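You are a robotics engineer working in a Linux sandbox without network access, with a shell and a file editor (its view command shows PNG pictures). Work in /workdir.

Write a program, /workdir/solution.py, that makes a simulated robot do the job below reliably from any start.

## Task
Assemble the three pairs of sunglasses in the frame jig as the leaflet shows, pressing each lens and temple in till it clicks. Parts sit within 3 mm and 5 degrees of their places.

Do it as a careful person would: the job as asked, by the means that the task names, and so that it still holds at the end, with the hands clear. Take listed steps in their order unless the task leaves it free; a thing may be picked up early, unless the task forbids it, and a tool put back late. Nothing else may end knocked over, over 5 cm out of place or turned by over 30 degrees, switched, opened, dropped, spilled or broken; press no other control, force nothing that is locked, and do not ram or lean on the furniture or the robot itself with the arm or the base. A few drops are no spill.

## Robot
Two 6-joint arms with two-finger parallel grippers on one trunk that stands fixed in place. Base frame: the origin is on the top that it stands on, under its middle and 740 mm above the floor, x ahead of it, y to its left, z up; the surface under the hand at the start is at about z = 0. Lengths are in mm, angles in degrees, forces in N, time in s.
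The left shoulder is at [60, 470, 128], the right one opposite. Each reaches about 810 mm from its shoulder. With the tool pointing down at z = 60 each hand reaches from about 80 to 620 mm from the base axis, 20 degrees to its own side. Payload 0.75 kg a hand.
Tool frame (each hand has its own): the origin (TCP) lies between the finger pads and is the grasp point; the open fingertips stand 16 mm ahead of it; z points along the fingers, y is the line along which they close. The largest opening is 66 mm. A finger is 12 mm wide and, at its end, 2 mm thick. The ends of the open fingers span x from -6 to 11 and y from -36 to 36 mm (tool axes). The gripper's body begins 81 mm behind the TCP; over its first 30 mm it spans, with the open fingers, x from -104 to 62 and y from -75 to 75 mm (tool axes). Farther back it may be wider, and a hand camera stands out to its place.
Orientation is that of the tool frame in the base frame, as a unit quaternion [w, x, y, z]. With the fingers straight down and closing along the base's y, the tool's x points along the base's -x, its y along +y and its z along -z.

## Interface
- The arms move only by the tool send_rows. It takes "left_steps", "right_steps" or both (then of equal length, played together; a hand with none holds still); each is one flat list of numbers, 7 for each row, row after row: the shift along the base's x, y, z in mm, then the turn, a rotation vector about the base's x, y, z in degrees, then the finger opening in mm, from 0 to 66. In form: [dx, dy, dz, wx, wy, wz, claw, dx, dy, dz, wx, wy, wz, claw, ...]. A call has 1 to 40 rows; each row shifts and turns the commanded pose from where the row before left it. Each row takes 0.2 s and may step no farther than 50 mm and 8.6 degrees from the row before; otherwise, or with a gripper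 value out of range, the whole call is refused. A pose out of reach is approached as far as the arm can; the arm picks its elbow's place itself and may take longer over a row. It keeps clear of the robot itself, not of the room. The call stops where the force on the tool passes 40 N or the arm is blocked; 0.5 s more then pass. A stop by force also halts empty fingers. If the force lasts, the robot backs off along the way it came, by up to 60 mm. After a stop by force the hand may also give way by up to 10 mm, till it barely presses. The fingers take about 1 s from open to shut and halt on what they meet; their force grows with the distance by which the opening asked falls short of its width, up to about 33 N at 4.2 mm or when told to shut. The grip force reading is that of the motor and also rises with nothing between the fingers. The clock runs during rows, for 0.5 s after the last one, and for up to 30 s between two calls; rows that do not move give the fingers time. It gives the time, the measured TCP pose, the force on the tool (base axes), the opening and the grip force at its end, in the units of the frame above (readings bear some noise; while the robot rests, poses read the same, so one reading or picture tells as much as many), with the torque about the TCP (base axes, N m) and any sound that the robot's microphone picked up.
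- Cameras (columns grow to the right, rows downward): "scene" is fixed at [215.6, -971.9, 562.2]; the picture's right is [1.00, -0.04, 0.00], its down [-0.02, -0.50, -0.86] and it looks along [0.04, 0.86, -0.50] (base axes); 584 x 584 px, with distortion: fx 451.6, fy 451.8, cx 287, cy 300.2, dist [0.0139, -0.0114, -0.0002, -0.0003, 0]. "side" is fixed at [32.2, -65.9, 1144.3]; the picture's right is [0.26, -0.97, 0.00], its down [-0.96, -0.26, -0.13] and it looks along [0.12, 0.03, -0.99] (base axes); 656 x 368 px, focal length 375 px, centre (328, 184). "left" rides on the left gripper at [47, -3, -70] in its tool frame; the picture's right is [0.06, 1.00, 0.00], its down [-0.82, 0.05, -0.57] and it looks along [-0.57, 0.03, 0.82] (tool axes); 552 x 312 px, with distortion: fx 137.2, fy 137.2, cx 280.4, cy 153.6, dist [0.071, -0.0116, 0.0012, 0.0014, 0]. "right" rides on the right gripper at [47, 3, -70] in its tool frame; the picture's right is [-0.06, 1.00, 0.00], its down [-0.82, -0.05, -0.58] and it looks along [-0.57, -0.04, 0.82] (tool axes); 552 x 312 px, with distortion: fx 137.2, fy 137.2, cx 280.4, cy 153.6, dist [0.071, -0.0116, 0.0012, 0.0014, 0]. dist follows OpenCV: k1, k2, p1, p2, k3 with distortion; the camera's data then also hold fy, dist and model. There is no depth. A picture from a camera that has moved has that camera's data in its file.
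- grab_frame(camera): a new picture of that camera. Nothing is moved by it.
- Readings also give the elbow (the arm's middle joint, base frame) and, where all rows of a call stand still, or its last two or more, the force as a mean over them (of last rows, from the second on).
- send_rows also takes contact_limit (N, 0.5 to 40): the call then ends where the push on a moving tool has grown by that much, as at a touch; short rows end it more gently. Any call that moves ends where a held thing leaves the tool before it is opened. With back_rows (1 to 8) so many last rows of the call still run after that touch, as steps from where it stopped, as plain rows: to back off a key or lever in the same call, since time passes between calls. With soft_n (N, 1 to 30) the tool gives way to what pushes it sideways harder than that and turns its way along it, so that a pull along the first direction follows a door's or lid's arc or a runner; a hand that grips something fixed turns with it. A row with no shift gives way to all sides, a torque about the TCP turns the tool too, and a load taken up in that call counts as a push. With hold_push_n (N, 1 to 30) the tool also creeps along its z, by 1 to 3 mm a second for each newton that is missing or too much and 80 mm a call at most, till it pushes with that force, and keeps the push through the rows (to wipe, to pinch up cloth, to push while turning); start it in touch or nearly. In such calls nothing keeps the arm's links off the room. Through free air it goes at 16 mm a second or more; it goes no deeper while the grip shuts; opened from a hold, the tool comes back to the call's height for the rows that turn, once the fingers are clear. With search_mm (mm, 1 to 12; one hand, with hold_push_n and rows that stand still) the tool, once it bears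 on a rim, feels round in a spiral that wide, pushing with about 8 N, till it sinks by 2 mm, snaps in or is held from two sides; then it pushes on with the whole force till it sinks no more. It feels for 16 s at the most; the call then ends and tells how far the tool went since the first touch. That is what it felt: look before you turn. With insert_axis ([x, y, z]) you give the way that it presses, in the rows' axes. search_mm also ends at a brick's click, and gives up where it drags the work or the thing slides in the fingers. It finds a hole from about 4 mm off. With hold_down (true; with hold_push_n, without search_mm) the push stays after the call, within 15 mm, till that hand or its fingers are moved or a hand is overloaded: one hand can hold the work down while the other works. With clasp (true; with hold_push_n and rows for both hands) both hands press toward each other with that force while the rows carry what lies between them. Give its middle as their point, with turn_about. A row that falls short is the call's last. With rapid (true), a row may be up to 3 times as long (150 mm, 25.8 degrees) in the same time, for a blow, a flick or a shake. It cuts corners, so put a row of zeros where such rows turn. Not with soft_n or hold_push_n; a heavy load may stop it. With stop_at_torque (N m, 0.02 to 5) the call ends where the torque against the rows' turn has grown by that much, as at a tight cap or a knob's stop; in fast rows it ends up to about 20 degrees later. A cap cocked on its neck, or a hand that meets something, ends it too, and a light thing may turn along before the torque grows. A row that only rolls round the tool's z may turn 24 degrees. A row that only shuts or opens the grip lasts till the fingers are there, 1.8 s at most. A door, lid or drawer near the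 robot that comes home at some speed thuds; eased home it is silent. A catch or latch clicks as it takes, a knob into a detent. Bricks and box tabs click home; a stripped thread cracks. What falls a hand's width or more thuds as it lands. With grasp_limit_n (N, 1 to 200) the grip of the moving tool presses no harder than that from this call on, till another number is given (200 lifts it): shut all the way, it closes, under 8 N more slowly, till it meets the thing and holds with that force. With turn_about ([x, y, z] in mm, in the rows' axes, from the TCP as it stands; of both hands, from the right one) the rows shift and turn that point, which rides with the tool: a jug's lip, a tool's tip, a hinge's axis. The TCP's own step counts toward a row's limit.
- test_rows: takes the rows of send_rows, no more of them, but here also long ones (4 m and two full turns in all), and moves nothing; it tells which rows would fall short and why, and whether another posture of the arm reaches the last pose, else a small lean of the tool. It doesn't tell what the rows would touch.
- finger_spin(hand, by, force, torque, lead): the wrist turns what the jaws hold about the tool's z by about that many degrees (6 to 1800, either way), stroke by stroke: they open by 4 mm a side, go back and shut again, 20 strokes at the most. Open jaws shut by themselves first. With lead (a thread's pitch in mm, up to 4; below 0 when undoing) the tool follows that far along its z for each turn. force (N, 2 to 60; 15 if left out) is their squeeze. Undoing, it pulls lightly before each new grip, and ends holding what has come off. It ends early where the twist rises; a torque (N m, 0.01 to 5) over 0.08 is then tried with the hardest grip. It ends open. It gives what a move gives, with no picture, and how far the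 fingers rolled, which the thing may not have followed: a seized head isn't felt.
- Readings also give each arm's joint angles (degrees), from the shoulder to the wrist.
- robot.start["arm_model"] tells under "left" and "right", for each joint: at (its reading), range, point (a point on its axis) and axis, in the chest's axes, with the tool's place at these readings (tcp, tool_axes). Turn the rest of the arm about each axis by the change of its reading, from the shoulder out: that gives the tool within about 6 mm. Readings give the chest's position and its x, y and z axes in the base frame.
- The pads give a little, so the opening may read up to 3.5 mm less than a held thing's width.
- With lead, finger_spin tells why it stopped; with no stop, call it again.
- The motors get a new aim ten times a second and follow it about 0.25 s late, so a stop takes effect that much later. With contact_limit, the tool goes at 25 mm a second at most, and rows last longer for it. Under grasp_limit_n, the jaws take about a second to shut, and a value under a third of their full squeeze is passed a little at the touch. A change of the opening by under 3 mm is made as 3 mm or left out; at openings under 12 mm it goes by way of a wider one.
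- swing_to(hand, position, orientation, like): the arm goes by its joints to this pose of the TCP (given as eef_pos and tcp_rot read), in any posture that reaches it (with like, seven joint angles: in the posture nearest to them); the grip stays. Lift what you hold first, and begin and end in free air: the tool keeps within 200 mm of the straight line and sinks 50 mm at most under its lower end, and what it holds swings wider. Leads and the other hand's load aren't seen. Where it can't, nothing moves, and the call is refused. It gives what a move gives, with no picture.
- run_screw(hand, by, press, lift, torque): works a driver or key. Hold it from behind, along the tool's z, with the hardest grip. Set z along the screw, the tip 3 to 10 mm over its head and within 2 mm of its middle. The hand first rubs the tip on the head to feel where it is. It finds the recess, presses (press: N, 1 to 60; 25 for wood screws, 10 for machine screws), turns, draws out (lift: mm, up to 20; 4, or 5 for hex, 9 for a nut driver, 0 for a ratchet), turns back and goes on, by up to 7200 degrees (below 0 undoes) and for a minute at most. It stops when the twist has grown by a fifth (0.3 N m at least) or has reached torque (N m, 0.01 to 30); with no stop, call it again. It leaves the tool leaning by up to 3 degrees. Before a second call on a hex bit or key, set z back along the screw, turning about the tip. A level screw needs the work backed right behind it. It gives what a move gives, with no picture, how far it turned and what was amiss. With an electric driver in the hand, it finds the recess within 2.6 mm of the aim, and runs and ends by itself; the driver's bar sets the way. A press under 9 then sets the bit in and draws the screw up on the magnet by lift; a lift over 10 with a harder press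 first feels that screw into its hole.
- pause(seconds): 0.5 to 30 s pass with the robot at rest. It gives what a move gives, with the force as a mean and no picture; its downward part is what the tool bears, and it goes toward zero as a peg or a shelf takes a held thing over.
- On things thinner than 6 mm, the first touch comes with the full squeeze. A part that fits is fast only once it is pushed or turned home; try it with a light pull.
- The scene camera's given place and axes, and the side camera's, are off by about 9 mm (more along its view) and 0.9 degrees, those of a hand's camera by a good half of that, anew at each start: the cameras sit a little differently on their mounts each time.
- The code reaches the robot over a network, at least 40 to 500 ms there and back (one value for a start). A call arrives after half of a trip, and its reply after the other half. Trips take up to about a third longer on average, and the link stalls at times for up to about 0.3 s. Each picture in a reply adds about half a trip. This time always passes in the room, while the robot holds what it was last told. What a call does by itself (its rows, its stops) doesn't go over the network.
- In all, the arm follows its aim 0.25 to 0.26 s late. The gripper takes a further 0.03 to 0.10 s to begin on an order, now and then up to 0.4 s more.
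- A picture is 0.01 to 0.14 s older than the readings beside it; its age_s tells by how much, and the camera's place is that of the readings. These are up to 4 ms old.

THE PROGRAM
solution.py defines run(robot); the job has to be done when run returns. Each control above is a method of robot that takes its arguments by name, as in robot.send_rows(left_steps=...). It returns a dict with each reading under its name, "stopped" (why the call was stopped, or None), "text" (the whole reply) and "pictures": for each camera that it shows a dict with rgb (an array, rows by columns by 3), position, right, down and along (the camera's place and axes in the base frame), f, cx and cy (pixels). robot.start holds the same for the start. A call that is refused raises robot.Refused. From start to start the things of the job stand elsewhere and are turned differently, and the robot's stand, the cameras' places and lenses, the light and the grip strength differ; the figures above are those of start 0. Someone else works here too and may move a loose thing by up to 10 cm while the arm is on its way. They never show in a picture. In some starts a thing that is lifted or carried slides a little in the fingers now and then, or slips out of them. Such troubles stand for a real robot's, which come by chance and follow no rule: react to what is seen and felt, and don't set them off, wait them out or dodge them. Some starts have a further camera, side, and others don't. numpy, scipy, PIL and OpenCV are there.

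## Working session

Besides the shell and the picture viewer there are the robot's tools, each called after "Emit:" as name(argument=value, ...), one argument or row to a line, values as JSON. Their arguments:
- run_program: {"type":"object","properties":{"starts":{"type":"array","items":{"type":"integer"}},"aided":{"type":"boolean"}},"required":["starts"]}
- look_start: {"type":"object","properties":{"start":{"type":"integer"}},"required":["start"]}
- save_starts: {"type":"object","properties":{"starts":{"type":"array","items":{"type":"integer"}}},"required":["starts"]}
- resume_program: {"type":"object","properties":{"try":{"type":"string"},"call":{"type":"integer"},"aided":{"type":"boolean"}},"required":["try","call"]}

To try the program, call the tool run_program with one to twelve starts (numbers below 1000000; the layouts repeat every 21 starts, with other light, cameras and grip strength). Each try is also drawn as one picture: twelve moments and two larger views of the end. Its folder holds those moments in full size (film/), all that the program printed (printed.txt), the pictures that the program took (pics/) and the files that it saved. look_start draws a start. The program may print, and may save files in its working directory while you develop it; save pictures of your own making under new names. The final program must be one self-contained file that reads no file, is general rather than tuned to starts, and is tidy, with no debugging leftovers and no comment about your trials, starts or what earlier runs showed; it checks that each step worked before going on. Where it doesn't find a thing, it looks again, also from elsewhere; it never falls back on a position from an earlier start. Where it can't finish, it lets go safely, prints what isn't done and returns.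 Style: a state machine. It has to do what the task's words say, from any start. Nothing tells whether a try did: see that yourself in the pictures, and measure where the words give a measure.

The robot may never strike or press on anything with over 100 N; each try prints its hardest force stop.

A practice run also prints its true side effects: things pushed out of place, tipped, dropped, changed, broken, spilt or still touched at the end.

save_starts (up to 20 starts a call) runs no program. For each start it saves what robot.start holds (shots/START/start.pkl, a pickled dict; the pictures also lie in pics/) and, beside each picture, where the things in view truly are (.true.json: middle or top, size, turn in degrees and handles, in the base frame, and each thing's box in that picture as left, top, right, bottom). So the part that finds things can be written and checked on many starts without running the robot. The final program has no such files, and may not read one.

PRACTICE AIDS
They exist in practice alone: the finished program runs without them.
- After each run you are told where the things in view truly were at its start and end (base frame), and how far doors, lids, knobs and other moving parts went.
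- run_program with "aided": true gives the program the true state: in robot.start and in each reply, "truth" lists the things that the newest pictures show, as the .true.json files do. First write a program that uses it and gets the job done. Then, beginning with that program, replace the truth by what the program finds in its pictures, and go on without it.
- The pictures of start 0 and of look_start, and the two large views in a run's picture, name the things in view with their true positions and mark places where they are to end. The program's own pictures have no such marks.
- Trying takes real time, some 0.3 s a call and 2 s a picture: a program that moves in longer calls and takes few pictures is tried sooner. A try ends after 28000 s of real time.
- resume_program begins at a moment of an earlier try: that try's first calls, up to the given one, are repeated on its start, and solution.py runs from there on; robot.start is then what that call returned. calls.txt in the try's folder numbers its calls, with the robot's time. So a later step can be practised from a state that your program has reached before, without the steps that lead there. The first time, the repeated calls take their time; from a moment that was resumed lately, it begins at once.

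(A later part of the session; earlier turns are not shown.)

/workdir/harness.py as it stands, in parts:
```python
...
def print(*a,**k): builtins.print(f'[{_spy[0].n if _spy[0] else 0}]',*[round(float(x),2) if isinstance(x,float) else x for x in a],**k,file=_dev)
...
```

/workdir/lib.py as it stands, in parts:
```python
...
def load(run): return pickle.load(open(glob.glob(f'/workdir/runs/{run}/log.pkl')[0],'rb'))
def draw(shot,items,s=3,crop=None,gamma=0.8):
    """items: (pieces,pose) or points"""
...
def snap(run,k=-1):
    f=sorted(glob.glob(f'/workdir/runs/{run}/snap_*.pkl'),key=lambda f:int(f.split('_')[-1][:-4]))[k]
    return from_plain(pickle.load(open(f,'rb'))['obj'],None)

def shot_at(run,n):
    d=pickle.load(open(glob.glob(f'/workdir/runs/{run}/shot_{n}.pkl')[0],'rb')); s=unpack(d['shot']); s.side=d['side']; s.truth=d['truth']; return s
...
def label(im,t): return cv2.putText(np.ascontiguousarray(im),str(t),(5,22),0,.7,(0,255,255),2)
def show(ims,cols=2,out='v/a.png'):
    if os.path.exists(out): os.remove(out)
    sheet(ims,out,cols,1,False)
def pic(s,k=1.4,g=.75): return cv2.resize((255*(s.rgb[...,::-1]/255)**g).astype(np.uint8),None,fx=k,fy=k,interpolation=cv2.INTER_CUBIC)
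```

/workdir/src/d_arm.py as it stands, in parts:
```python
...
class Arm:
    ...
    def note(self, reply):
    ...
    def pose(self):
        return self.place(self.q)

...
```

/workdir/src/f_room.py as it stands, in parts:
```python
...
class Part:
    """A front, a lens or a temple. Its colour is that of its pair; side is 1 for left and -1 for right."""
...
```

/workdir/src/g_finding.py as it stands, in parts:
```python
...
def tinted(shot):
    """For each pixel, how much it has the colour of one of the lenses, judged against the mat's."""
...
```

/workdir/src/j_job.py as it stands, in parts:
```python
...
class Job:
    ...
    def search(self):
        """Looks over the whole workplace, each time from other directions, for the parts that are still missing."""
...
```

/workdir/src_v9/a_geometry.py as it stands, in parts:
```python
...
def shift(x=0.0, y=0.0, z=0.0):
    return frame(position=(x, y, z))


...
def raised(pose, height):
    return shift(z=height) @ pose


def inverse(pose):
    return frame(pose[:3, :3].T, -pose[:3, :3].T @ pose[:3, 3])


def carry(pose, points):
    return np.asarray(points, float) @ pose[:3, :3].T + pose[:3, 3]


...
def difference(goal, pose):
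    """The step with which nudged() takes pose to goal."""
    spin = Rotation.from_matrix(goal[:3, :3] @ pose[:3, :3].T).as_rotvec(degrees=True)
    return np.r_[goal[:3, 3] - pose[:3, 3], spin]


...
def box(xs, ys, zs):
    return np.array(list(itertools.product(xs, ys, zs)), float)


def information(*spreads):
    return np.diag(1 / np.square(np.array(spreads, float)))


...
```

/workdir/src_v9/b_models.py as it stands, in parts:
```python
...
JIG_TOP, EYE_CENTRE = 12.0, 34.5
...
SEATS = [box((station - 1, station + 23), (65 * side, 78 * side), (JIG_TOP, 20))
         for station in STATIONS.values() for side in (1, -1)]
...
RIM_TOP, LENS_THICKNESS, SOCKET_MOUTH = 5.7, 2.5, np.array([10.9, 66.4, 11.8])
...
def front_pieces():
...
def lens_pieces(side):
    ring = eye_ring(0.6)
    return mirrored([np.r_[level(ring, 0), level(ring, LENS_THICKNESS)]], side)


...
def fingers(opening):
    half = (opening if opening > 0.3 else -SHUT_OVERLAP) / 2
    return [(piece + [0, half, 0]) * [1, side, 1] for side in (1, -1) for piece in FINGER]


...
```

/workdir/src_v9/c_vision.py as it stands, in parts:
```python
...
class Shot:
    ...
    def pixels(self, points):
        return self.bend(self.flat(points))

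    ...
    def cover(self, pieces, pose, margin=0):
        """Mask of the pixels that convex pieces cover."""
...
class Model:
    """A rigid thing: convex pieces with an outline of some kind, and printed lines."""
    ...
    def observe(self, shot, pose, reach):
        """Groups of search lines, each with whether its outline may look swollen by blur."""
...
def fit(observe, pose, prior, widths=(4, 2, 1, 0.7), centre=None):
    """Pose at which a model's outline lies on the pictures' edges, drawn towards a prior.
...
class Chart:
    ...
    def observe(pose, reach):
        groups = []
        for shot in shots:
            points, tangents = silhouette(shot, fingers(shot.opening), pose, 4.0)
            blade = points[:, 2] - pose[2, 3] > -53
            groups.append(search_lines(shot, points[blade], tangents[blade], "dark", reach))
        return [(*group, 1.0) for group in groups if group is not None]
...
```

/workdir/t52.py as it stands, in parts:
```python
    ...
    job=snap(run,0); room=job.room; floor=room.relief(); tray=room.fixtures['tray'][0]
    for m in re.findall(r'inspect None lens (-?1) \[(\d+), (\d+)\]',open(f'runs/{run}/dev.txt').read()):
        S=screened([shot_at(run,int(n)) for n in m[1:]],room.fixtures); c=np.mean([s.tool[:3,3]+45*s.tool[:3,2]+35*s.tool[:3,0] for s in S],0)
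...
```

```bash
cd /workdir && awk '/DONE the black pair.s right lens/{f=1} f' runs/036_start7/dev.txt | grep -v -E "CHOOSE|PLAN|>>" | cut -c1-150 | head -130
```

```text
[515] DONE the black pair's right lens
[515]    for the red pair's left temple : set aside red temple 1 [-131.77 -434.26    3.16] right cost 4.35 open 22.2 [ -0.   -17.24  32.01] [0.   0.93
[515] PICK t 1039.8 cpu 67.99
[517]    hover 517 0.92 87 [ 0.06  0.77 -0.44 -0.57 -0.01  0.08]
[518]    descend [ 1.6  -0.44 -0.1 ] [ 0.07 -0.32  0.09] 2.74
[520]    descend [ 1.62 -0.93  0.3 ] [-0.21 -0.17  0.12] 3.06
[522]    descend [ 1.25 -0.44  0.4 ] [ 0.04 -0.22 -0.08] 2.9
[523]    down [-0.4   1.21  0.75] -1.36
[524]    shut 6.5
[526]    in hand 526 0.96 0.73 47 6.5 [-2.74 -0.28 -0.66 -0.21  2.26 -0.44]
[526] SET_DOWN t 1064.0 cpu 68.64
[526]    place [-145.   -235.62    4.57] 120.0
[528]    in hand 528 0.92 0.93 34 6.5 [-0.25  0.09  1.21 -0.11 -0.52  0.14]
[533] INSPECT t 1081.5 cpu 70.84
[541]    inspect red temple 1 [535, 537, 539, 541] 1.03 [-182.69 -178.06    2.14] moved 8.45
[541]    known 1.72 0.09 -1
[541]    for the red pair's left temple : assemble red temple 1 [-182.69 -178.06    2.14] right cost 0.0 open 22.2 [ -0.   -13.69  46.57] [ 0.    0.87
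[541] PICK t 1101.0 cpu 71.99
[543]    hover 543 0.98 120 [ 0.63 -0.85  0.29  0.23  0.4   0.39]
[544]    descend [-1.31 -1.38 -0.49] [-0.05  0.05 -0.34] 2.06
[546]    descend [-1.31 -0.76 -0.92] [ 0.14 -0.07 -0.52] 1.91
[548]    descend [-0.78 -0.55  1.06] [ 0.1  -0.01 -0.25] 2.01
[549]    down [ 0.02 -0.26 -0.53] 0.84
[550]    shut 6.5
[552]    in hand 552 1.0 1.0 95 6.5 [-0.32 -0.51 -0.56  0.56  0.73 -0.38]
[552] PLUG_IN t 1124.9 cpu 72.59
[554]    in hand 554 0.91 0.93 95 6.5 [ 2.4   0.14  0.25  0.12 -1.36  0.43]
[556]    descend [-2.09  0.02  1.96] [ 0.15 -0.46  0.51] 1.01
[558]    descend [-1.33  0.51  0.31] [-0.01 -0.06  0.19] 1.12
[566]    front 566 0.63 147 [ 0.39 -2.8   1.62 -0.01  0.69  1.29]
[567]    front 567 0.66 241 [-1.55 -2.18 -1.17 -0.31  0.21 -0.29]
[567]    plug 0.9 207 [ 0.87 -0.66 -1.92 -0.92 -0.57 -1.54]
[567]    over [-1.41  0.23 -4.47  1.25  0.2   1.91]
[569]    mouth [-0.99 -0.32  0.56]
[572]    in hand 572 0.87 0.86 98 6.5 [-1.14  0.91  0.43 -0.63 -2.37  0.51]
[573]    descend [1.31 0.81 2.99] [ 0.48  0.06 -0.09] 1.2
[575]    descend [1.47 0.75 1.17] [ 0.4  -0.27  0.01] 1.27
[577]    descend [0.98 0.09 1.39] [ 0.09 -0.11  0.17] 1.57
[583]    front 583 0.67 136 [ 0.22 -2.78  1.53  0.07  0.69  0.73]
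[584]    front 584 0.65 231 [-0.94 -2.65 -1.47 -0.39  0.61 -0.3 ]
[584]    plug 0.9 205 [ 0.13 -0.3  -0.42 -1.33 -0.64 -0.26]
[584]    over [-1.12 -0.29 -6.39  1.81  0.39  0.41]
[588]    mouth [-0.35  0.42  0.41]
[593]    F 3 [ 3.17  2.07 -1.19 -1.52 -0.39 -0.36] [2.7, 1.2, 7.0] 6.5 False
[594]    F 6 [ 3.14  1.95 -1.4  -1.53 -0.22 -0.48] [2.6, 2.4, 9.3] 6.5 False
[598]    in hand 598 0.87 0.85 99 6.5 [-2.1   0.64  0.95 -0.88 -2.46  0.42]
[599]    descend [-0.22  0.19  2.46] [ 0.29  0.13 -0.1 ] 1.43
[603]    front 603 0.67 144 [-0.05 -2.72  1.85 -0.04  0.81  0.2 ]
[604]    front 604 0.65 237 [-1.3  -2.14 -1.23 -0.16  0.43 -0.29]
[604]    plug 0.89 209 [ 0.11 -0.69 -0.66 -1.86 -0.96  1.95]
[604]    over [ 0.48  0.77 -5.3   2.14  1.2  -2.16]
[613]    mouth [-0.11 -0.39 -0.34]
[618]    F 3 [ 0.37  1.14 -2.39 -2.25 -0.75  2.11] [0.5, 0.7, 7.2] 6.5 False
[619]    F 6 [-0.74  0.18 -6.35 -2.58 -0.33  2.05] [3.3, 2.5, 9.7] 6.5 False
[620]    F 9 [-0.46  0.2  -6.45 -2.55 -0.27  1.9 ] [6.5, 5.0, 13.6] 6.5 False
[621]    F 12 [-0.56 -0.05 -6.76 -2.61 -0.12  1.75] [1.8, 2.8, 15.7] 6.5 False
[622]    F 15 [-1.32 -0.94 -7.29 -2.72 -0.14  1.67] [0.6, 2.5, 12.2] 6.5 True
[626] DONE the red pair's left temple
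[626]    for the brown pair's left temple : assemble brown temple 1 [-168.87 -104.91    4.93] right cost 0.0 open 22.2 [ -0.   -13.69  46.57] [ 0.    
[626] PICK t 1243.4 cpu 74.18
[630]    hover 630 0.97 122 [-0.07 -1.2  -0.26  0.22 -0.58  0.49]
[631]    descend [ 0.5   1.37 -0.41] [ 0.28 -0.   -0.29] 2.05
[632]    down [ 0.37 -0.64  0.27] 0.14
[633]    shut 6.5
[635]    in hand 635 1.0 0.99 95 6.5 [-0.36  0.41  2.11 -1.08 -1.18  0.45]
[635] PLUG_IN t 1265.7 cpu 74.94
[637]    in hand 637 0.88 0.88 97 6.5 [ 1.27 -0.11 -2.6   0.48  1.36  0.03]
[639]    descend [-0.57  0.98  1.38] [0.39 0.1  0.13] 1.4
[643]    front 643 0.71 142 [ 1.15 -2.38  1.07  0.07  0.8   1.63]
[644]    front 644 0.66 205 [-0.52 -1.22 -1.27  0.1   0.2   0.26]
[644]    plug 0.74 235 [ 0.6  -0.99 -0.89 -3.12 -0.77 -0.13]
[644]    over [-0.69  1.97 -4.03  3.64  0.75  0.31]
[647]    in hand 647 0.81 0.76 98 6.5 [ 3.04  0.41 -2.14 -0.2  -2.42  0.61]
[648]    descend [ 0.69 -0.22  1.52] [ 0.15 -0.13 -0.23] 1.61
[651]    front 651 0.73 141 [-1.17 -0.8   0.08  0.32  0.21 -0.09]
[652]    front 652 0.62 207 [-0.43 -1.28 -1.14  0.09  0.21  0.26]
[652]    plug 0.74 222 [ 1.01 -0.8  -0.19 -0.44 -0.22 -1.13]
[652]    over [-0.16  1.19 -6.76  0.75  0.02  0.82]
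[654]    mouth [0.12 0.82 0.06]
[657]    in hand 657 0.79 0.78 101 6.5 [ 3.04  0.89 -3.88  0.73  0.27  0.49]
[658]    descend [-1.06 -0.11 -0.38] [-0.06 -0.07  0.35] 1.57
[665]    front 665 0.73 141 [-0.67 -0.48  0.06 -0.01 -0.    0.07]
[666]    front 666 0.63 213 [-0.54 -1.37 -1.37  0.13  0.44  0.23]
[666]    plug 0.78 227 [ 0.33 -0.69  0.34  0.01  0.11 -1.47]
[666]    over [-1.24  0.91 -6.96  0.22  0.1   1.79]
[670]    mouth [0.08 0.6  0.88]
[674]    F 3 [-0.41 -1.3  -5.33 -1.09  0.39 -1.61] [-0.1, 0.5, 6.2] 6.5 False
[675]    F 6 [-0.   -0.82 -5.54 -0.77  0.57 -2.09] [-0.1, 0.3, 8.6] 6.5 False
[676]    F 9 [-0.05 -0.95 -5.65 -0.8   0.65 -2.17] [0.8, 1.8, 12.4] 6.5 False
[677]    F 12 [-0.33 -1.7  -5.84 -1.09  1.01 -2.38] [-1.6, -0.4, 15.3] 6.5 False
[678]    F 15 [-0.39 -1.38 -6.67 -1.17  0.68 -2.66] [1.9, 4.9, 15.1] 6.5 True
[682] DONE the brown pair's left temple
[682]    for the black pair's left temple : set aside brown temple -1 [ 174.   -339.38    4.11] right cost 1.29 open 19.59 [ -1.47 -12.04  98.54] [0. 
[682] PICK t 1341.5 cpu 76.47
[686]    hover 686 0.96 88 [-0.2  -0.1  -0.07  0.33  0.11  0.03]
[687]    descend [ 0.86  0.63 -0.32] [ 0.12 -0.38 -0.26] 1.46
[688]    down [-0.92  0.55 -0.76] 0.39
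[689]    shut 4.7
[691]    in hand 691 1.0 0.95 53 4.7 [ 0.68 -1.24  1.08 -0.97 -0.65 -0.13]
[691] SET_DOWN t 1368.1 cpu 77.41
[691]    place [-160.   -220.      6.84] 90.0
[693]    in hand 693 1.0 1.0 83 4.2 [-0.29 -0.87 -2.09  0.42  0.44 -0.72]
[698] INSPECT t 1387.8 cpu 79.63
[706]    inspect brown temple -1 [700, 702, 704, 706] 0.93 [-166.12 -147.98    3.18] moved 3.71
[706]    known 1.08 -0.18 -1
[706]    for the black pair's left temple : set aside black temple 1 [ 171.6  -279.      3.45] right cost 0.8 open 21.3 [ -0.   -17.69  52.01] [0.   0
[706] PICK t 1405.0 cpu 80.98
[708]    hover 708 0.97 117 [ 0.16  0.2  -1.16  0.17  0.48 -0.21]
[709]    descend [ 0.87 -0.26  1.76] [-0.28 -0.35  0.16] 2.23
[710]    down [-1.27  0.6  -0.97] 0.67
[711]    shut 6.2
[713]    in hand 713 0.93 0.9 80 6.2 [-0.91  0.49  3.76  0.9   0.18  0.26]
[713] SET_DOWN t 1422.0 cpu 81.55
[713]    place [-215.   -189.38    3.01] -60.0
[715]    in hand 715 0.95 0.95 77 6.2 [-0.16 -0.06 -1.99  1.17  1.02 -0.24]
[720] INSPECT t 1443.3 cpu 83.95
[728]    inspect black temple 1 [722, 724, 726, 728] 0.89 [-174.79 -247.23    1.93] moved 7.15
[728]    known 0.56 0.23 -1
[728]    for the black pair's left temple : assemble black temple 1 [-174.79 -247.23    1.93] right cost 0.0 open 22.2 [ -0.   -13.69  46.57] [ 0.    
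[728] PICK t 1467.3 cpu 85.24
[730]    hover 730 0.98 121 [-0.53 -0.41 -0.31 -0.23 -0.43  0.09]
[731]    descend [0.44 1.18 0.35] [ 0.59 -0.05  0.24] 3.18
[732]    down [ 1.24 -1.27 -0.17] 0.29
[733]    shut 6.2
[735]    in hand 735 1.0 1.0 94 6.2 [-0.6  -0.19  1.9   0.05 -1.85  0.09]
[735] PLUG_IN t 1484.0 cpu 85.91
[737]    in hand 737 0.91 0.91 98 6.2 [ 0.61  0.02 -0.39  0.38  0.36  0.18]
[739]    descend [-1.89  0.16  0.11] [0.21 0.04 0.37] 1.51
[741]    descend [-0.84  0.76 -0.15] [ 0.1  -0.17  0.05] 1.69
[745]    front 745 0.7 137 [ 1.39 -0.78  0.39  0.32  0.36  0.97]
```

```bash
cd /workdir && cat > t53.py <<'E'
from lib import *
import sys
run=sys.argv[1]; job=snap(run,-1); ims=[]
for a in sys.argv[2:]:
    n,c,side=a.split(':'); s=shot_at(run,int(n)); F=job.filled['front',c,0]
    m=carry(F.pose,SOCKET_MOUTH*[1,int(side),1]); u=s.pixels(m)
    im=draw(s,[(F.model.pieces,F.pose)],3); ims.append(label(cv2.getRectSubPix(im,(750,600),(float(u[0]*3),float(u[1]*3))),n))
    print(n,s.pose[:3,3]-m)
show(ims,2)
E
python t53.py 036_start7 566:red:1 567:red:1 651:brown:1 652:brown:1; awk '/\[745\]/{f=1} f' runs/036_start7/dev.txt | grep -E "front|plug|over|mouth|F |DONE" | cut -c1-120 | head -40
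```

```text
566 [  2.18 -98.13  42.56]
567 [-108.42   63.72   76.71]
651 [  -0.09 -101.34   45.47]
652 [-50.9   90.33  62.4 ]
[745]    front 745 0.7 137 [ 1.39 -0.78  0.39  0.32  0.36  0.97]
[746]    front 746 0.7 242 [ 0.19 -0.55 -0.86 -0.26  0.07 -0.13]
[746]    plug 0.95 203 [-0.53 -1.83 -0.93 -1.92 -0.17  1.54]
[746]    over [ 0.52  2.17 -5.82  2.13 -0.   -1.31]
[757]    front 757 0.71 131 [ 0.18  0.47 -0.66  0.03 -0.1   0.13]
[758]    front 758 0.71 244 [-0.01 -0.87 -0.77 -0.34  0.11 -0.09]
[758]    plug 0.96 206 [ 0.2   0.33  0.83 -0.2   0.11 -0.34]
[758]    over [-0.43  0.22 -7.19  1.13 -0.32 -0.06]
[764]    mouth [-1.19 -0.04  0.17]
[775]    front 775 0.71 141 [ 0.29  0.2  -0.32  0.28 -0.18 -0.01]
[776]    front 776 0.7 242 [-0.18 -0.36 -0.45 -0.17  0.2  -0.01]
[776]    plug 0.93 206 [-0.26 -0.82 -0.64 -0.09  0.14 -0.01]
[776]    over [ 0.51  1.37 -6.33  0.47 -0.45  0.05]
[780]    mouth [-0.55 -0.29 -0.33]
[785]    F 3 [ 1.46  2.38 -1.56 -1.01  1.    0.03] [-1.1, -2.1, 8.3] 6.2 False
[786]    F 6 [ 0.95  2.   -1.79 -1.12  1.04  0.01] [-0.8, 0.2, 11.2] 6.2 False
[794]    front 794 0.7 136 [ 0.04  0.53 -0.73  0.36 -0.15 -0.27]
[795]    front 795 0.68 244 [-0.4   0.28 -0.49 -0.13  0.32 -0.47]
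[795]    plug 0.96 207 [-0.17 -0.81  0.24 -0.8   0.09  0.15]
[795]    over [ 0.91  1.89 -6.6   1.32 -0.22 -0.38]
[799]    mouth [ 0.02 -0.27 -0.24]
[804]    F 3 [ 0.4   1.78 -1.94 -1.72  0.64  0.48] [-1.0, -3.4, 7.1] 6.2 False
[805]    F 6 [-0.14  0.91 -5.   -2.03  0.93  0.45] [-1.4, -1.1, 9.1] 6.2 False
[806]    F 9 [-0.02  0.77 -5.42 -2.09  0.96  0.26] [2.2, 4.3, 12.1] 6.2 False
[807]    F 12 [ 0.01 -0.25 -5.78 -2.34  1.04  0.16] [1.6, 3.4, 13.2] 6.2 False
[808]    F 15 [ 0.01 -0.31 -6.53 -2.52  0.78  0.24] [-0.8, 2.0, 16.9] 6.2 True
[812] DONE the black pair's left temple
[816]    hover 816 0.97 117 [ 0.54  0.03  0.35  0.06 -0.33  0.15]
[830]    front 830 0.66 139 [-2.22 -0.43 -0.09 -0.35 -0.06  0.09]
[831]    front 831 0.64 218 [-0.91 -1.79 -0.84 -0.42 -0.5  -0.48]
[831]    plug 0.91 197 [ 1.61  0.3  -1.07  0.18  0.65 -2.46]
[831]    over [-2.   -0.87 -5.16  0.26 -1.31  2.61]
[832]    mouth [-1.44 -0.12 -0.35]
[843]    front 843 0.73 162 [-0.93 -0.3  -0.13 -0.39 -0.14 -0.16]
[844]    front 844 0.63 215 [-1.57 -1.13  0.07 -0.28 -0.26 -0.38]
[844]    plug 0.9 199 [ 0.56  0.38  0.54 -1.07  0.58  0.09]
[844]    over [-1.07 -0.6  -7.47  1.41 -1.37  0.19]
[848]    mouth [-0.47 -0.41 -0.3 ]
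[853]    F 3 [ 1.86  1.52 -1.57 -1.29  1.38 -0.39] [-3.0, -2.4, 7.1] 6.5 False
[854]    F 6 [ 1.84  2.02 -1.72 -1.05  1.45 -0.54] [1.8, -1.4, 13.6] 6.5 False
```

View /workdir/v/a.png

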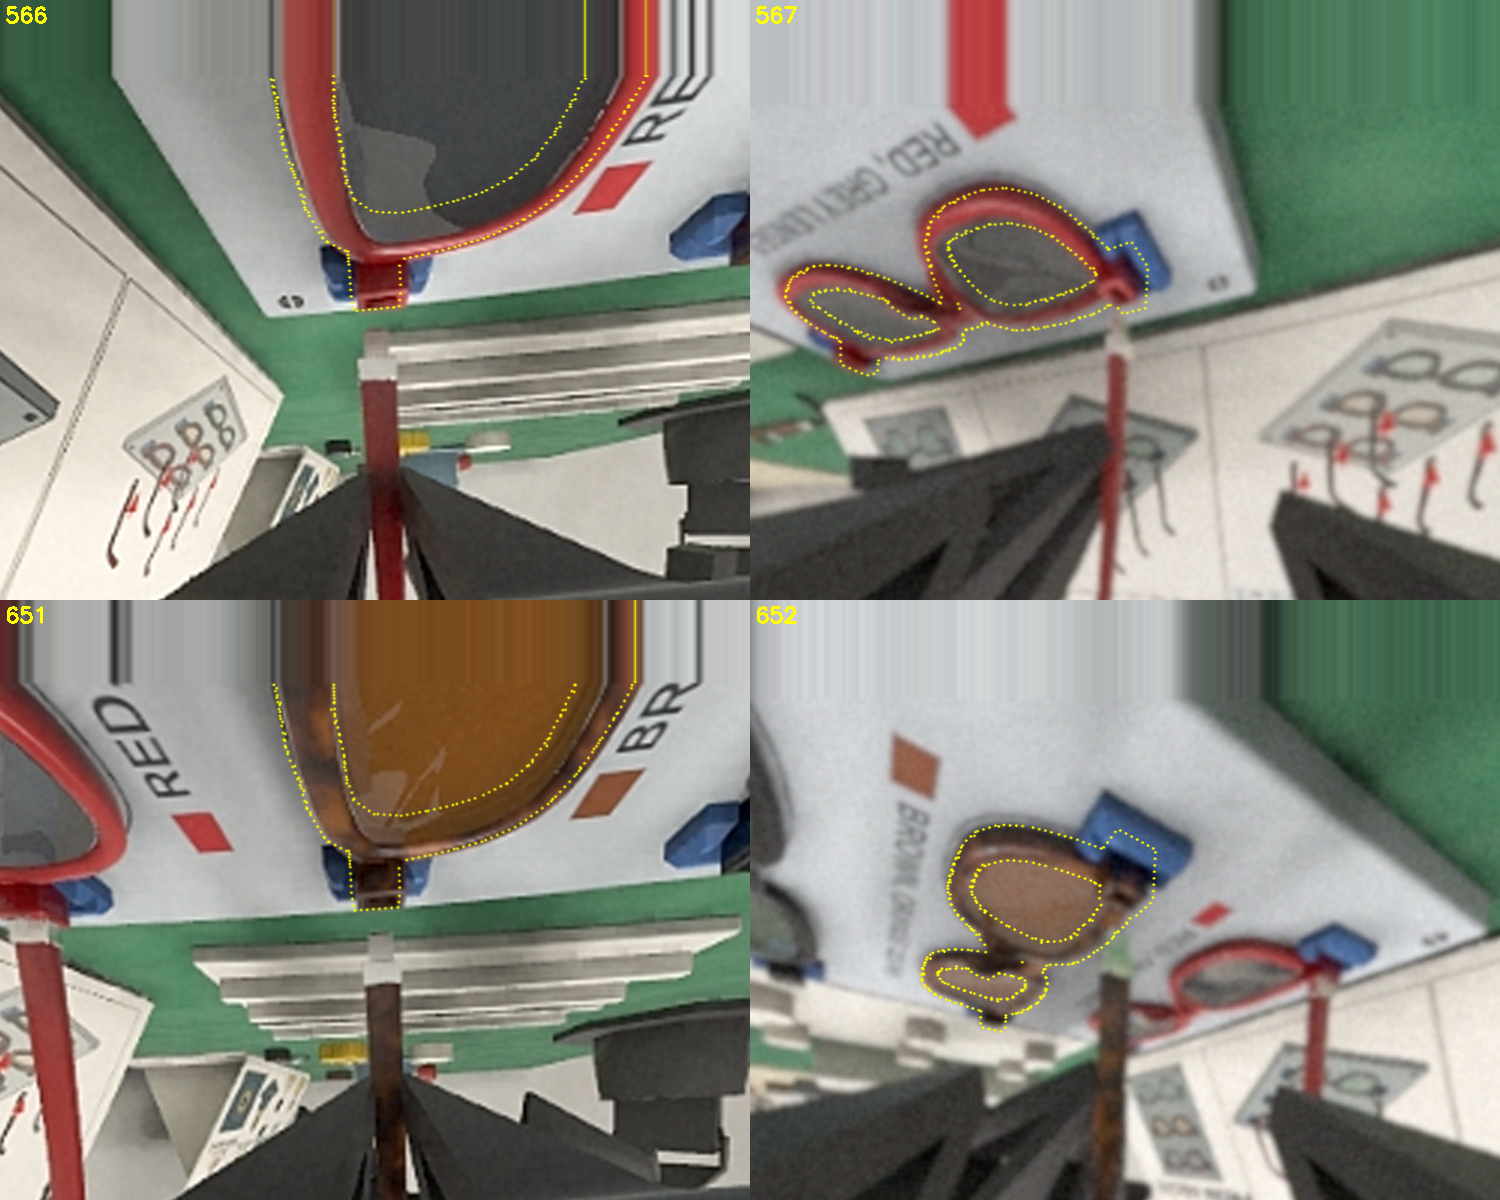

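```bash
cd /workdir && cat > t54.py <<'E'
from lib import *
import sys,re
run=sys.argv[1]; job=snap(run,-1); ims=[]
glazed=Model(front_pieces()+[p+[0,s*EYE_CENTRE,2] for s in (1,-1) for p in lens_pieces(s)])
for a in sys.argv[2:]:
    n,c,side=a.split(':'); s=shot_at(run,int(n)); F=job.filled['front',c,0]
    m=carry(F.pose,SOCKET_MOUTH*[1,int(side),1]); s.free=s.free&1-s.cover(SEATS,np.eye(4),1)
    f=fit(lambda at,r:glazed.observe(s,at,r),F.pose,information(1.5,1.5,1.2,.4,.4,.4))
    m=carry(f.pose,SOCKET_MOUTH*[1,int(side),1]); u=s.pixels(m); print(n,round(f.score,2),f.count,difference(f.pose,F.pose))
    hole=carry(f.pose,SOCKET_MOUTH*[1,int(side),1]+box((-3,3),(-1.5,1.5),[0]))
    im=draw(s,[(glazed.pieces,f.pose),hole],7); ims.append(label(cv2.getRectSubPix(im,(490,490),(float(u[0]*7),float(u[1]*7-70))),n))
show(ims,4)
E
python t54.py 036_start7 566:red:1 567:red:1 651:brown:1 652:brown:1 745:black:1 746:black:1 830:red:-1 831:red:-1
```

```text
566 0.97 67 [-1.51 -0.42 -0.02  0.47 -0.04  0.15]
567 0.94 115 [-1.75 -1.62 -0.96 -0.17  0.45 -0.16]
651 0.97 62 [-1.11 -0.63  0.15  0.38  0.1  -0.05]
652 0.92 102 [-0.33 -1.88 -1.34 -0.12  0.03  0.02]
745 0.97 63 [ 0.17  0.11 -0.37  0.46 -0.05 -0.19]
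746 0.96 116 [-0.08 -0.16 -0.69 -0.17  0.16  0.02]
830 0.95 89 [-2.32 -0.03 -0.31 -0.33 -0.23 -0.08]
831 0.92 112 [-0.68 -1.79 -1.04 -0.05 -0.06 -0.17]
```

View /workdir/v/a.png

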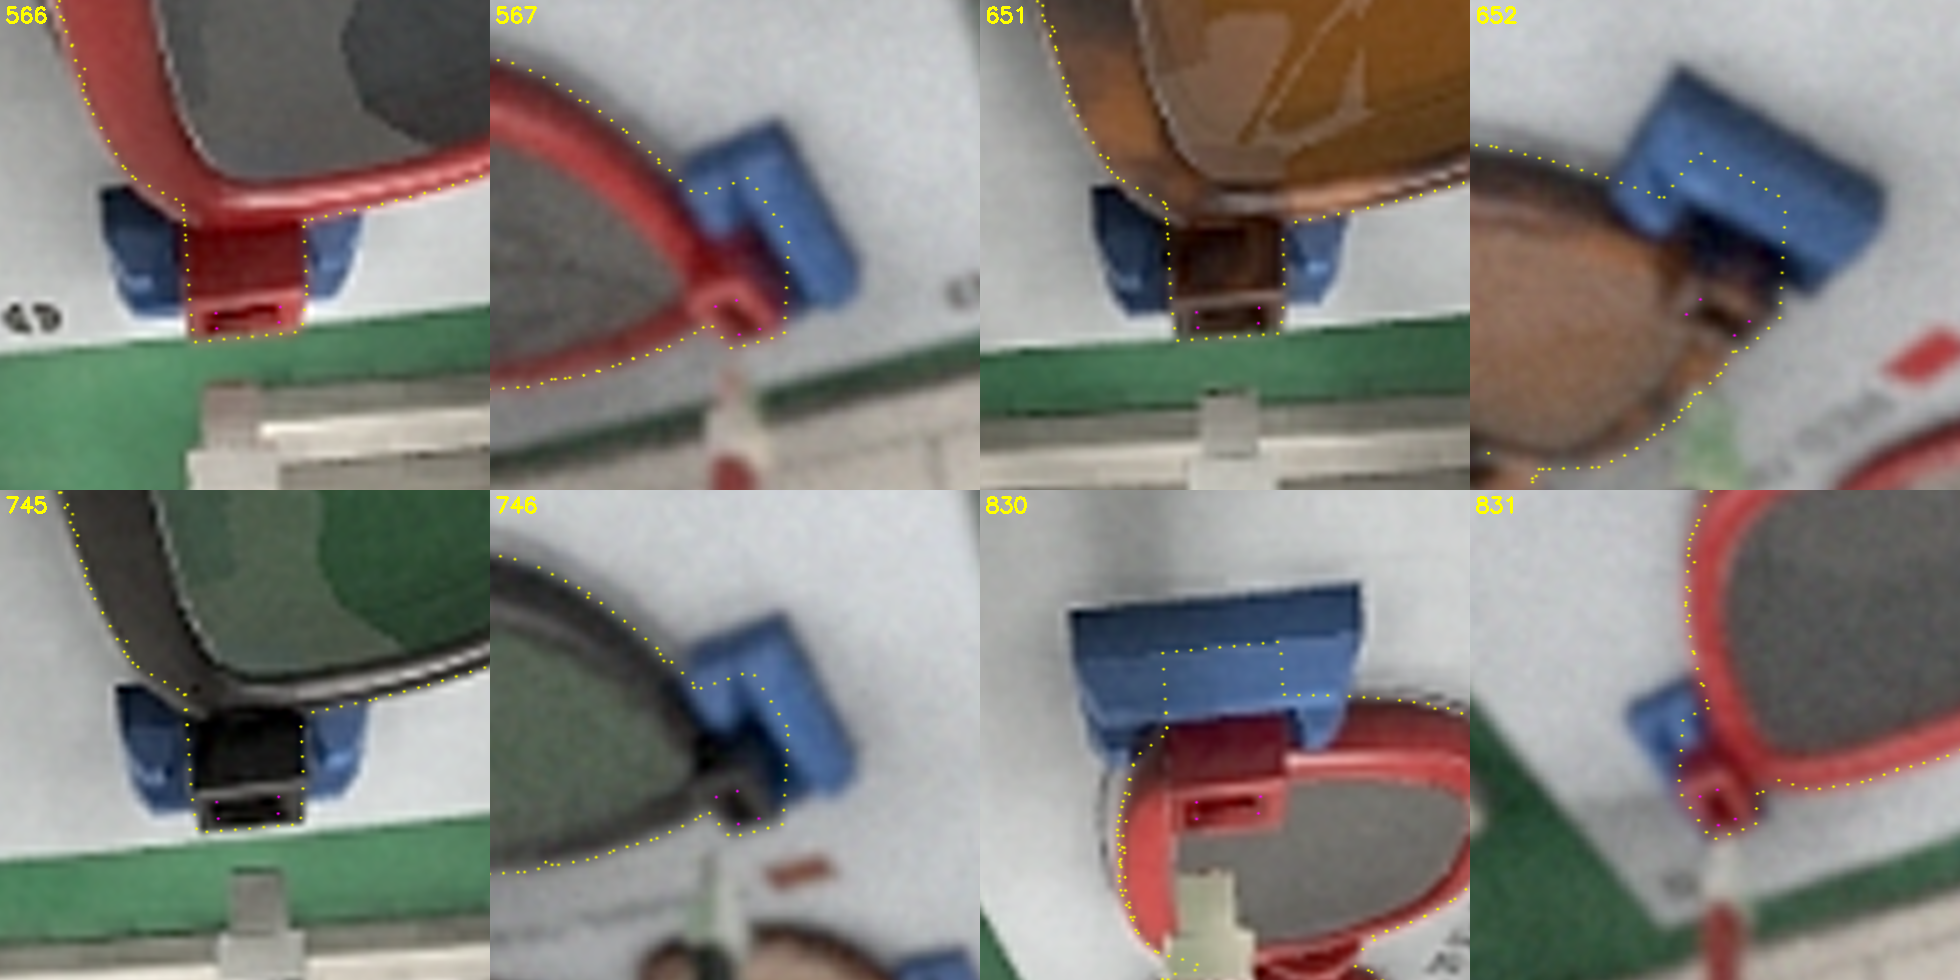

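```bash
cd /workdir && cat > t55.py <<'E'
from lib import *
import sys,re
run=sys.argv[1]; job=snap(run,-1); ims=[]; L=load(run); R=job.room.arms[1]
glazed=Model(front_pieces()+[p+[0,s*EYE_CENTRE,2] for s in (1,-1) for p in lens_pieces(s)])
txt=open(f'runs/{run}/dev.txt').read().split('\n')
def pose_at(n):
    R.note([e for e in L if e['n']<=n][-1]['r']); return R.pose
for i,l in enumerate(txt):
    m=re.search(r"for the (\w+) pair's (left|right) temple",l)
    if m: c,side=m[1],1 if m[2]=='left' else -1
    if ']    plug ' not in l: continue
    n=int(l[1:l.index(']')]); F=job.filled['front',c,0]; S=[]; mouth=F.pose@shift(*SOCKET_MOUTH*[1,side,1]); T=Part('temple',None,side)
    for k in (n-1,n):
        s=shot_at(run,k); t=copy.copy(s); t.free=s.free&1-s.cover(SEATS,np.eye(4),1)
        f=fit(lambda at,r:glazed.observe(t,at,r),F.pose,information(1.5,1.5,1.2,.4,.4,.4)); s.pose=F.pose@inverse(f.pose)@s.pose; S.append(s)
    stem=Model(T.model.pieces[2:]); S[1].free=S[1].free&1-S[1].cover(fingers(6.5),S[0].pose@inverse(R.camera),2)
    f=fit(lambda at,r:[g for s in S for g in stem.observe(s,at,r)],raised(mouth,6),information(1.5,1.5,1.5,1.5,1.5,3),(4,2.5,1.5,1,.7))
    grip=inverse(f.pose)@S[0].tool; sd=np.sqrt(np.diag(np.linalg.inv(f.certainty+1e-3*np.eye(6))))
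    print(n,c,side,round(f.score,2),'over',difference(f.pose,mouth),'sd',sd[:3],'in tool',(inverse(S[0].pose@inverse(R.camera))@f.pose)[:3,3])
    for l2 in txt[i+1:]:
        if ']    plug ' in l2 or 'DONE' in l2: break
        if re.search(r'mouth|F [36] ',l2):
            k=int(l2[1:l2.index(']')])
            if 'mouth' in l2 and 'F 3' in ''.join(txt[txt.index(l2):txt.index(l2)+3]):
                print('      ',*[difference(pose_at(j)@inverse(grip),mouth)[:3].round(1) for j in range(k,k+7)])
    if len(ims)<8 and n in map(int,sys.argv[2:]):
      for s in S:
        u=s.pixels(f.pose[:3,3]); im=draw(s,[(T.model.pieces,f.pose)],6); ims.append(label(cv2.getRectSubPix(im,(400,600),(float(u[0]*6),float(u[1]*6+200))),n))
show(ims,4)
E
python t55.py 036_start7 567 652 746 831
```

```text
567 red 1 0.96 over [ 2.07 -0.78  4.96 -0.6   0.65 -1.71] sd [0.15 0.28 0.17] in tool [35.28 -0.25 33.19]
584 red 1 0.95 over [ 2.4  -0.52  6.96 -1.24  0.59  0.44] sd [0.15 0.28 0.16] in tool [35.23 -0.27 33.2 ]
       [ 1.6 -1.2  1.4] [ 2.2 -0.7 -0.8] [ 3.3  0.2 -0.8] [ 4.   0.9 -0.6] [ 4.2  1.  -0.6] [ 4.4  1.3 -0.6] [ 4.4  1.1 -0.8]
604 red 1 0.95 over [ 0.78 -1.42  6.1  -1.51 -0.5   2.14] sd [0.15 0.28 0.17] in tool [35.11 -0.15 33.59]
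       [ 1.4 -0.3  2.3] [ 1.7 -0.3  1.9] [ 1.7 -0.2  2. ] [ 2.  -0.   0.8] [ 1.8 -0.1 -0.8] [ 1.6  0.5 -1.6] [ 0.5 -0.5 -5.6]
644 brown 1 0.78 over [ 0.88 -2.64  4.88 -2.67 -0.22 -3.58] sd [0.14 0.38 0.16] in tool [34.82  0.22 35.61]
652 brown 1 0.78 over [ 0.18 -1.62  6.77 -1.06  0.07 -0.95] sd [0.14 0.38 0.14] in tool [35.05  0.17 35.53]
666 brown 1 0.81 over [ 1.11 -0.67  6.74 -0.92 -0.14 -0.21] sd [0.14 0.38 0.15] in tool [35.04  0.16 35.96]
       [-0.2 -0.4  0.1] [-0.2 -0.2 -0.8] [-0.3 -0.1 -2. ] [ 0.1  0.  -2.8] [-0.5 -1.1 -5.6] [-0.1 -0.6 -5.8] [-0.2 -0.7 -5.9]
746 black 1 0.97 over [-0.5  -2.22  6.27 -1.76  0.43  1.33] sd [0.14 0.25 0.16] in tool [36.11 -0.06 36.26]
758 black 1 0.98 over [ 0.31 -0.43  6.82 -1.19  0.27  0.23] sd [0.14 0.25 0.15] in tool [35.72  0.06 36.98]
776 black 1 0.95 over [-0.64 -1.33  6.14 -0.61  0.41 -0.03] sd [0.14 0.25 0.16] in tool [36.13  0.01 36.53]
       [0.4 0.3 1.3] [ 0.2  0.7 -0.2] [ 0.6  0.8 -1.1] [ 0.8  1.1 -1.2] [ 1.6  2.3 -1.3] [ 1.3  2.4 -1.8] [ 0.8  2.  -2. ]
795 black 1 0.98 over [-0.71 -1.87  6.56 -1.54  0.39  0.01] sd [0.14 0.25 0.15] in tool [36.12  0.06 35.86]
       [0.2 0.3 1.4] [0.4 0.5 0.2] [ 0.7  0.6 -0.9] [ 0.9  1.  -1.4] [ 0.9  1.5 -1.5] [ 0.6  1.8 -2. ] [ 0.1  0.9 -5. ]
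831 red -1 0.97 over [ 2.33  0.85  5.16 -0.04  1.49 -3.27] sd [0.16 0.34 0.17] in tool [33.    0.38 33.99]
844 red -1 0.95 over [ 1.17  0.31  8.05 -1.66  1.45 -0.98] sd [0.17 0.34 0.18] in tool [32.68  0.34 34.35]
       [0.6 0.1 2.1] [ 0.9 -0.   0.3] [ 1.3  0.6 -0.2] [ 1.5  1.2 -0.4] [ 2.3  1.2 -0.5] [ 2.   1.2 -1. ] [ 1.9  1.7 -1.1]
865 red -1 0.97 over [-0.17 -2.9   6.6  -0.14  0.14 -0.52] sd [0.17 0.36 0.16] in tool [33.23  0.31 34.11]
872 red -1 0.98 over [-0.48  0.77  6.86  0.41  1.17 -0.51] sd [0.17 0.35 0.16] in tool [32.88  0.35 34.4 ]
       [0.8 0.5 1.9] [1.1 0.6 1.4] [-0.6 -0.7 -1.4] [-0.5 -0.6 -1.5] [-1.  -1.5 -4.9] [-1.  -1.4 -5.1] [-1.  -1.4 -5.2]
```

View /workdir/v/a.png

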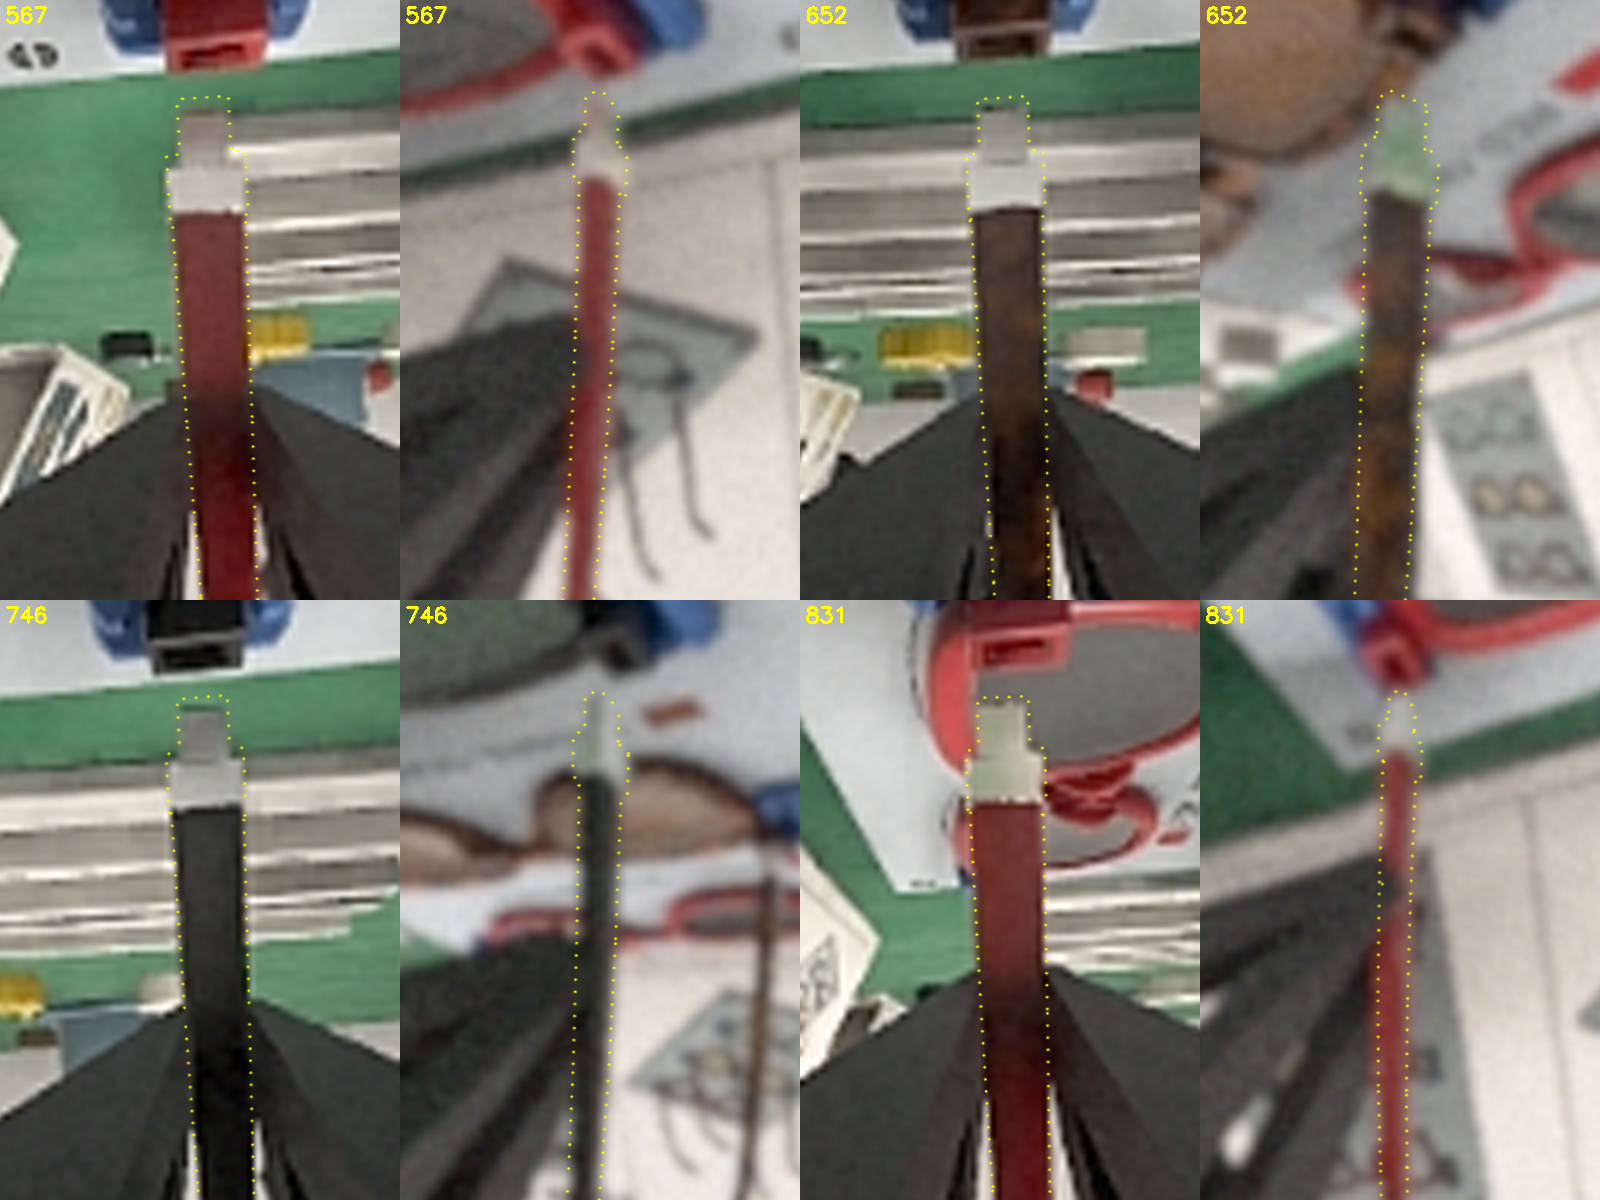

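```bash
cd /workdir && awk '/\[401\]/{f=1} f' runs/036_start15/dev.txt | grep -v -E "CHOOSE|PLAN|descend|sunk" | cut -c1-170 | head -48; cat > t56.py <<'E'
from lib import *
import sys
run=sys.argv[1]; ims=[]
for n in sys.argv[2:]:
    s=shot_at(run,int(n)); ims+=[label(pic(s,.9,.9),n),cv2.resize(cv2.cvtColor((255*tinted(s)).astype(np.uint8),cv2.COLOR_GRAY2BGR),None,fx=.9,fy=.9)]
show(ims,4)
E
python t56.py 036_start15 391 393 399 401
```

```text
[401]    inspect red lens 1 [399, 401] 0.42 [-157.18 -176.08    2.26] moved 1.24
[401]    known 0.42 2.0 1
[401]    for the red pair's left lens : assemble red lens 1 [-157.18 -176.08    2.26] right cost 2.57 open 46.2 [ -1.2  -12.43  13.79] [-0.    0.56 -0.83] []
[401] PICK t 680.8 cpu 67.18
[403]    hover 403 1.0 50 [-0.51 -0.17  0.3   0.1   0.11 -0.57]
[405]    down [-0.19 -0.97  0.39] 0.22
[406]    shut 34.2
[408]    in hand 408 0.99 0.99 45 34.2 [ 0.32  0.02 -0.5   0.9  -0.32 -0.17]
[408] LAY_IN t 695.7 cpu 67.72
[410]    in hand 410 0.94 0.91 11 34.2 [-0.17  0.15  0.18 -0.25 -0.18  0.19]
[410]    front 410 0.88 162 [-0.39  0.4   0.13  0.03  0.02  0.26]
[472] SETBACK the right arm cannot be steered finely enough ['    arm.lower(raised(tool, 0.3), middle, 8, 0.7)', '    ~~~~~~~~~^^^^^^^^^^^^^^^^^^^^^^^^^^^^^^^^^^^']
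[472] RECOVER t 779.7 cpu 68.68
[474] SET_DOWN t 782.2 cpu 68.7
[474]    place [-160.  -175.     1.5] 0.0
[476]    in hand 476 0.99 0.98 45 34.2 [ 0.18  0.03 -0.25  0.69 -1.32  0.08]
[481] INSPECT t 797.9 cpu 70.91
[485]    inspect red lens 1 [483, 485] 0.34 [-159.78 -173.94    1.77] moved 1.78
[485] INSPECT t 805.6 cpu 73.27
[489]    inspect red lens 1 [487, 489] 0.34 [-159.66 -173.19    2.46] moved 1.14
[489]    known 0.43 3.0 1
[489]    for the red pair's left lens : assemble red lens 1 [-159.66 -173.19    2.46] right cost 2.57 open 46.2 [ -1.2  -12.43  13.79] [-0.    0.56 -0.83] []
[489] PICK t 815.1 cpu 75.91
[491]    hover 491 0.99 51 [-0.58 -0.54  0.25 -0.    0.01  0.15]
[493]    down [ 1.65 -0.79  0.27] 0.41
[494]    shut 30.9
[497] SETBACK the fingers did not get hold of a lens ['  File "solution.py", line 1691, in run', '    state = state()']
[497] RECOVER t 833.2 cpu 76.43
[499] INSPECT t 835.7 cpu 76.45
[503]    inspect red lens 1 [501, 503] 0.29 [-176.47 -181.07    1.42] moved 20.98
[503]    instead 0.36 [-252.78 -325.4    24.2 ]
[503] INSPECT t 843.5 cpu 78.7
[507]    inspect red lens 1 [505, 507] 0.0 [-248.16 -335.5     1.2 ] moved 28.96
[507]    instead 0.24 [-172.47 -181.79    1.18]
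[507] INSPECT t 857.6 cpu 81.26
[511]    inspect red lens 1 [509, 511] 0.2 [-173.94 -182.23    1.96] moved 2.64
[511]    instead 0.45 [-176.57 -180.99    1.97]
[511]    known 0.4 4.0 -1
[511]    for the red pair's left lens : assemble red lens 1 [-176.57 -180.99    1.97] right cost 2.57 open 46.2 [ -1.2  -12.43  13.79] [-0.    0.56 -0.83] []
[511] PICK t 868.8 cpu 83.9
[513]    hover 513 0.99 51 [-0.26 -0.49  0.41  0.02  0.09 -0.66]
[517]    down [-0.3   0.1   0.55] 0.07
[518]    shut 29.0
[519]    >> t=886.1 stopped in row 1 (right hand): the held thing left the tool; the commanded pose is now the measured one
[519] SETBACK the right arm was stopped on its way ['    self.drive([self.friction.aim(self.q)])', '    ~~~~~~~~~~^^^^^^^^^^^^^^^^^^^^^^^^^^^^^']
[519] RECOVER t 886.1 cpu 84.4
[522] INSPECT t 890.3 cpu 84.44
[527]    inspect red lens 1 [525, 527] 0.4 [-193.02 -189.07    2.33] moved 21.89
```

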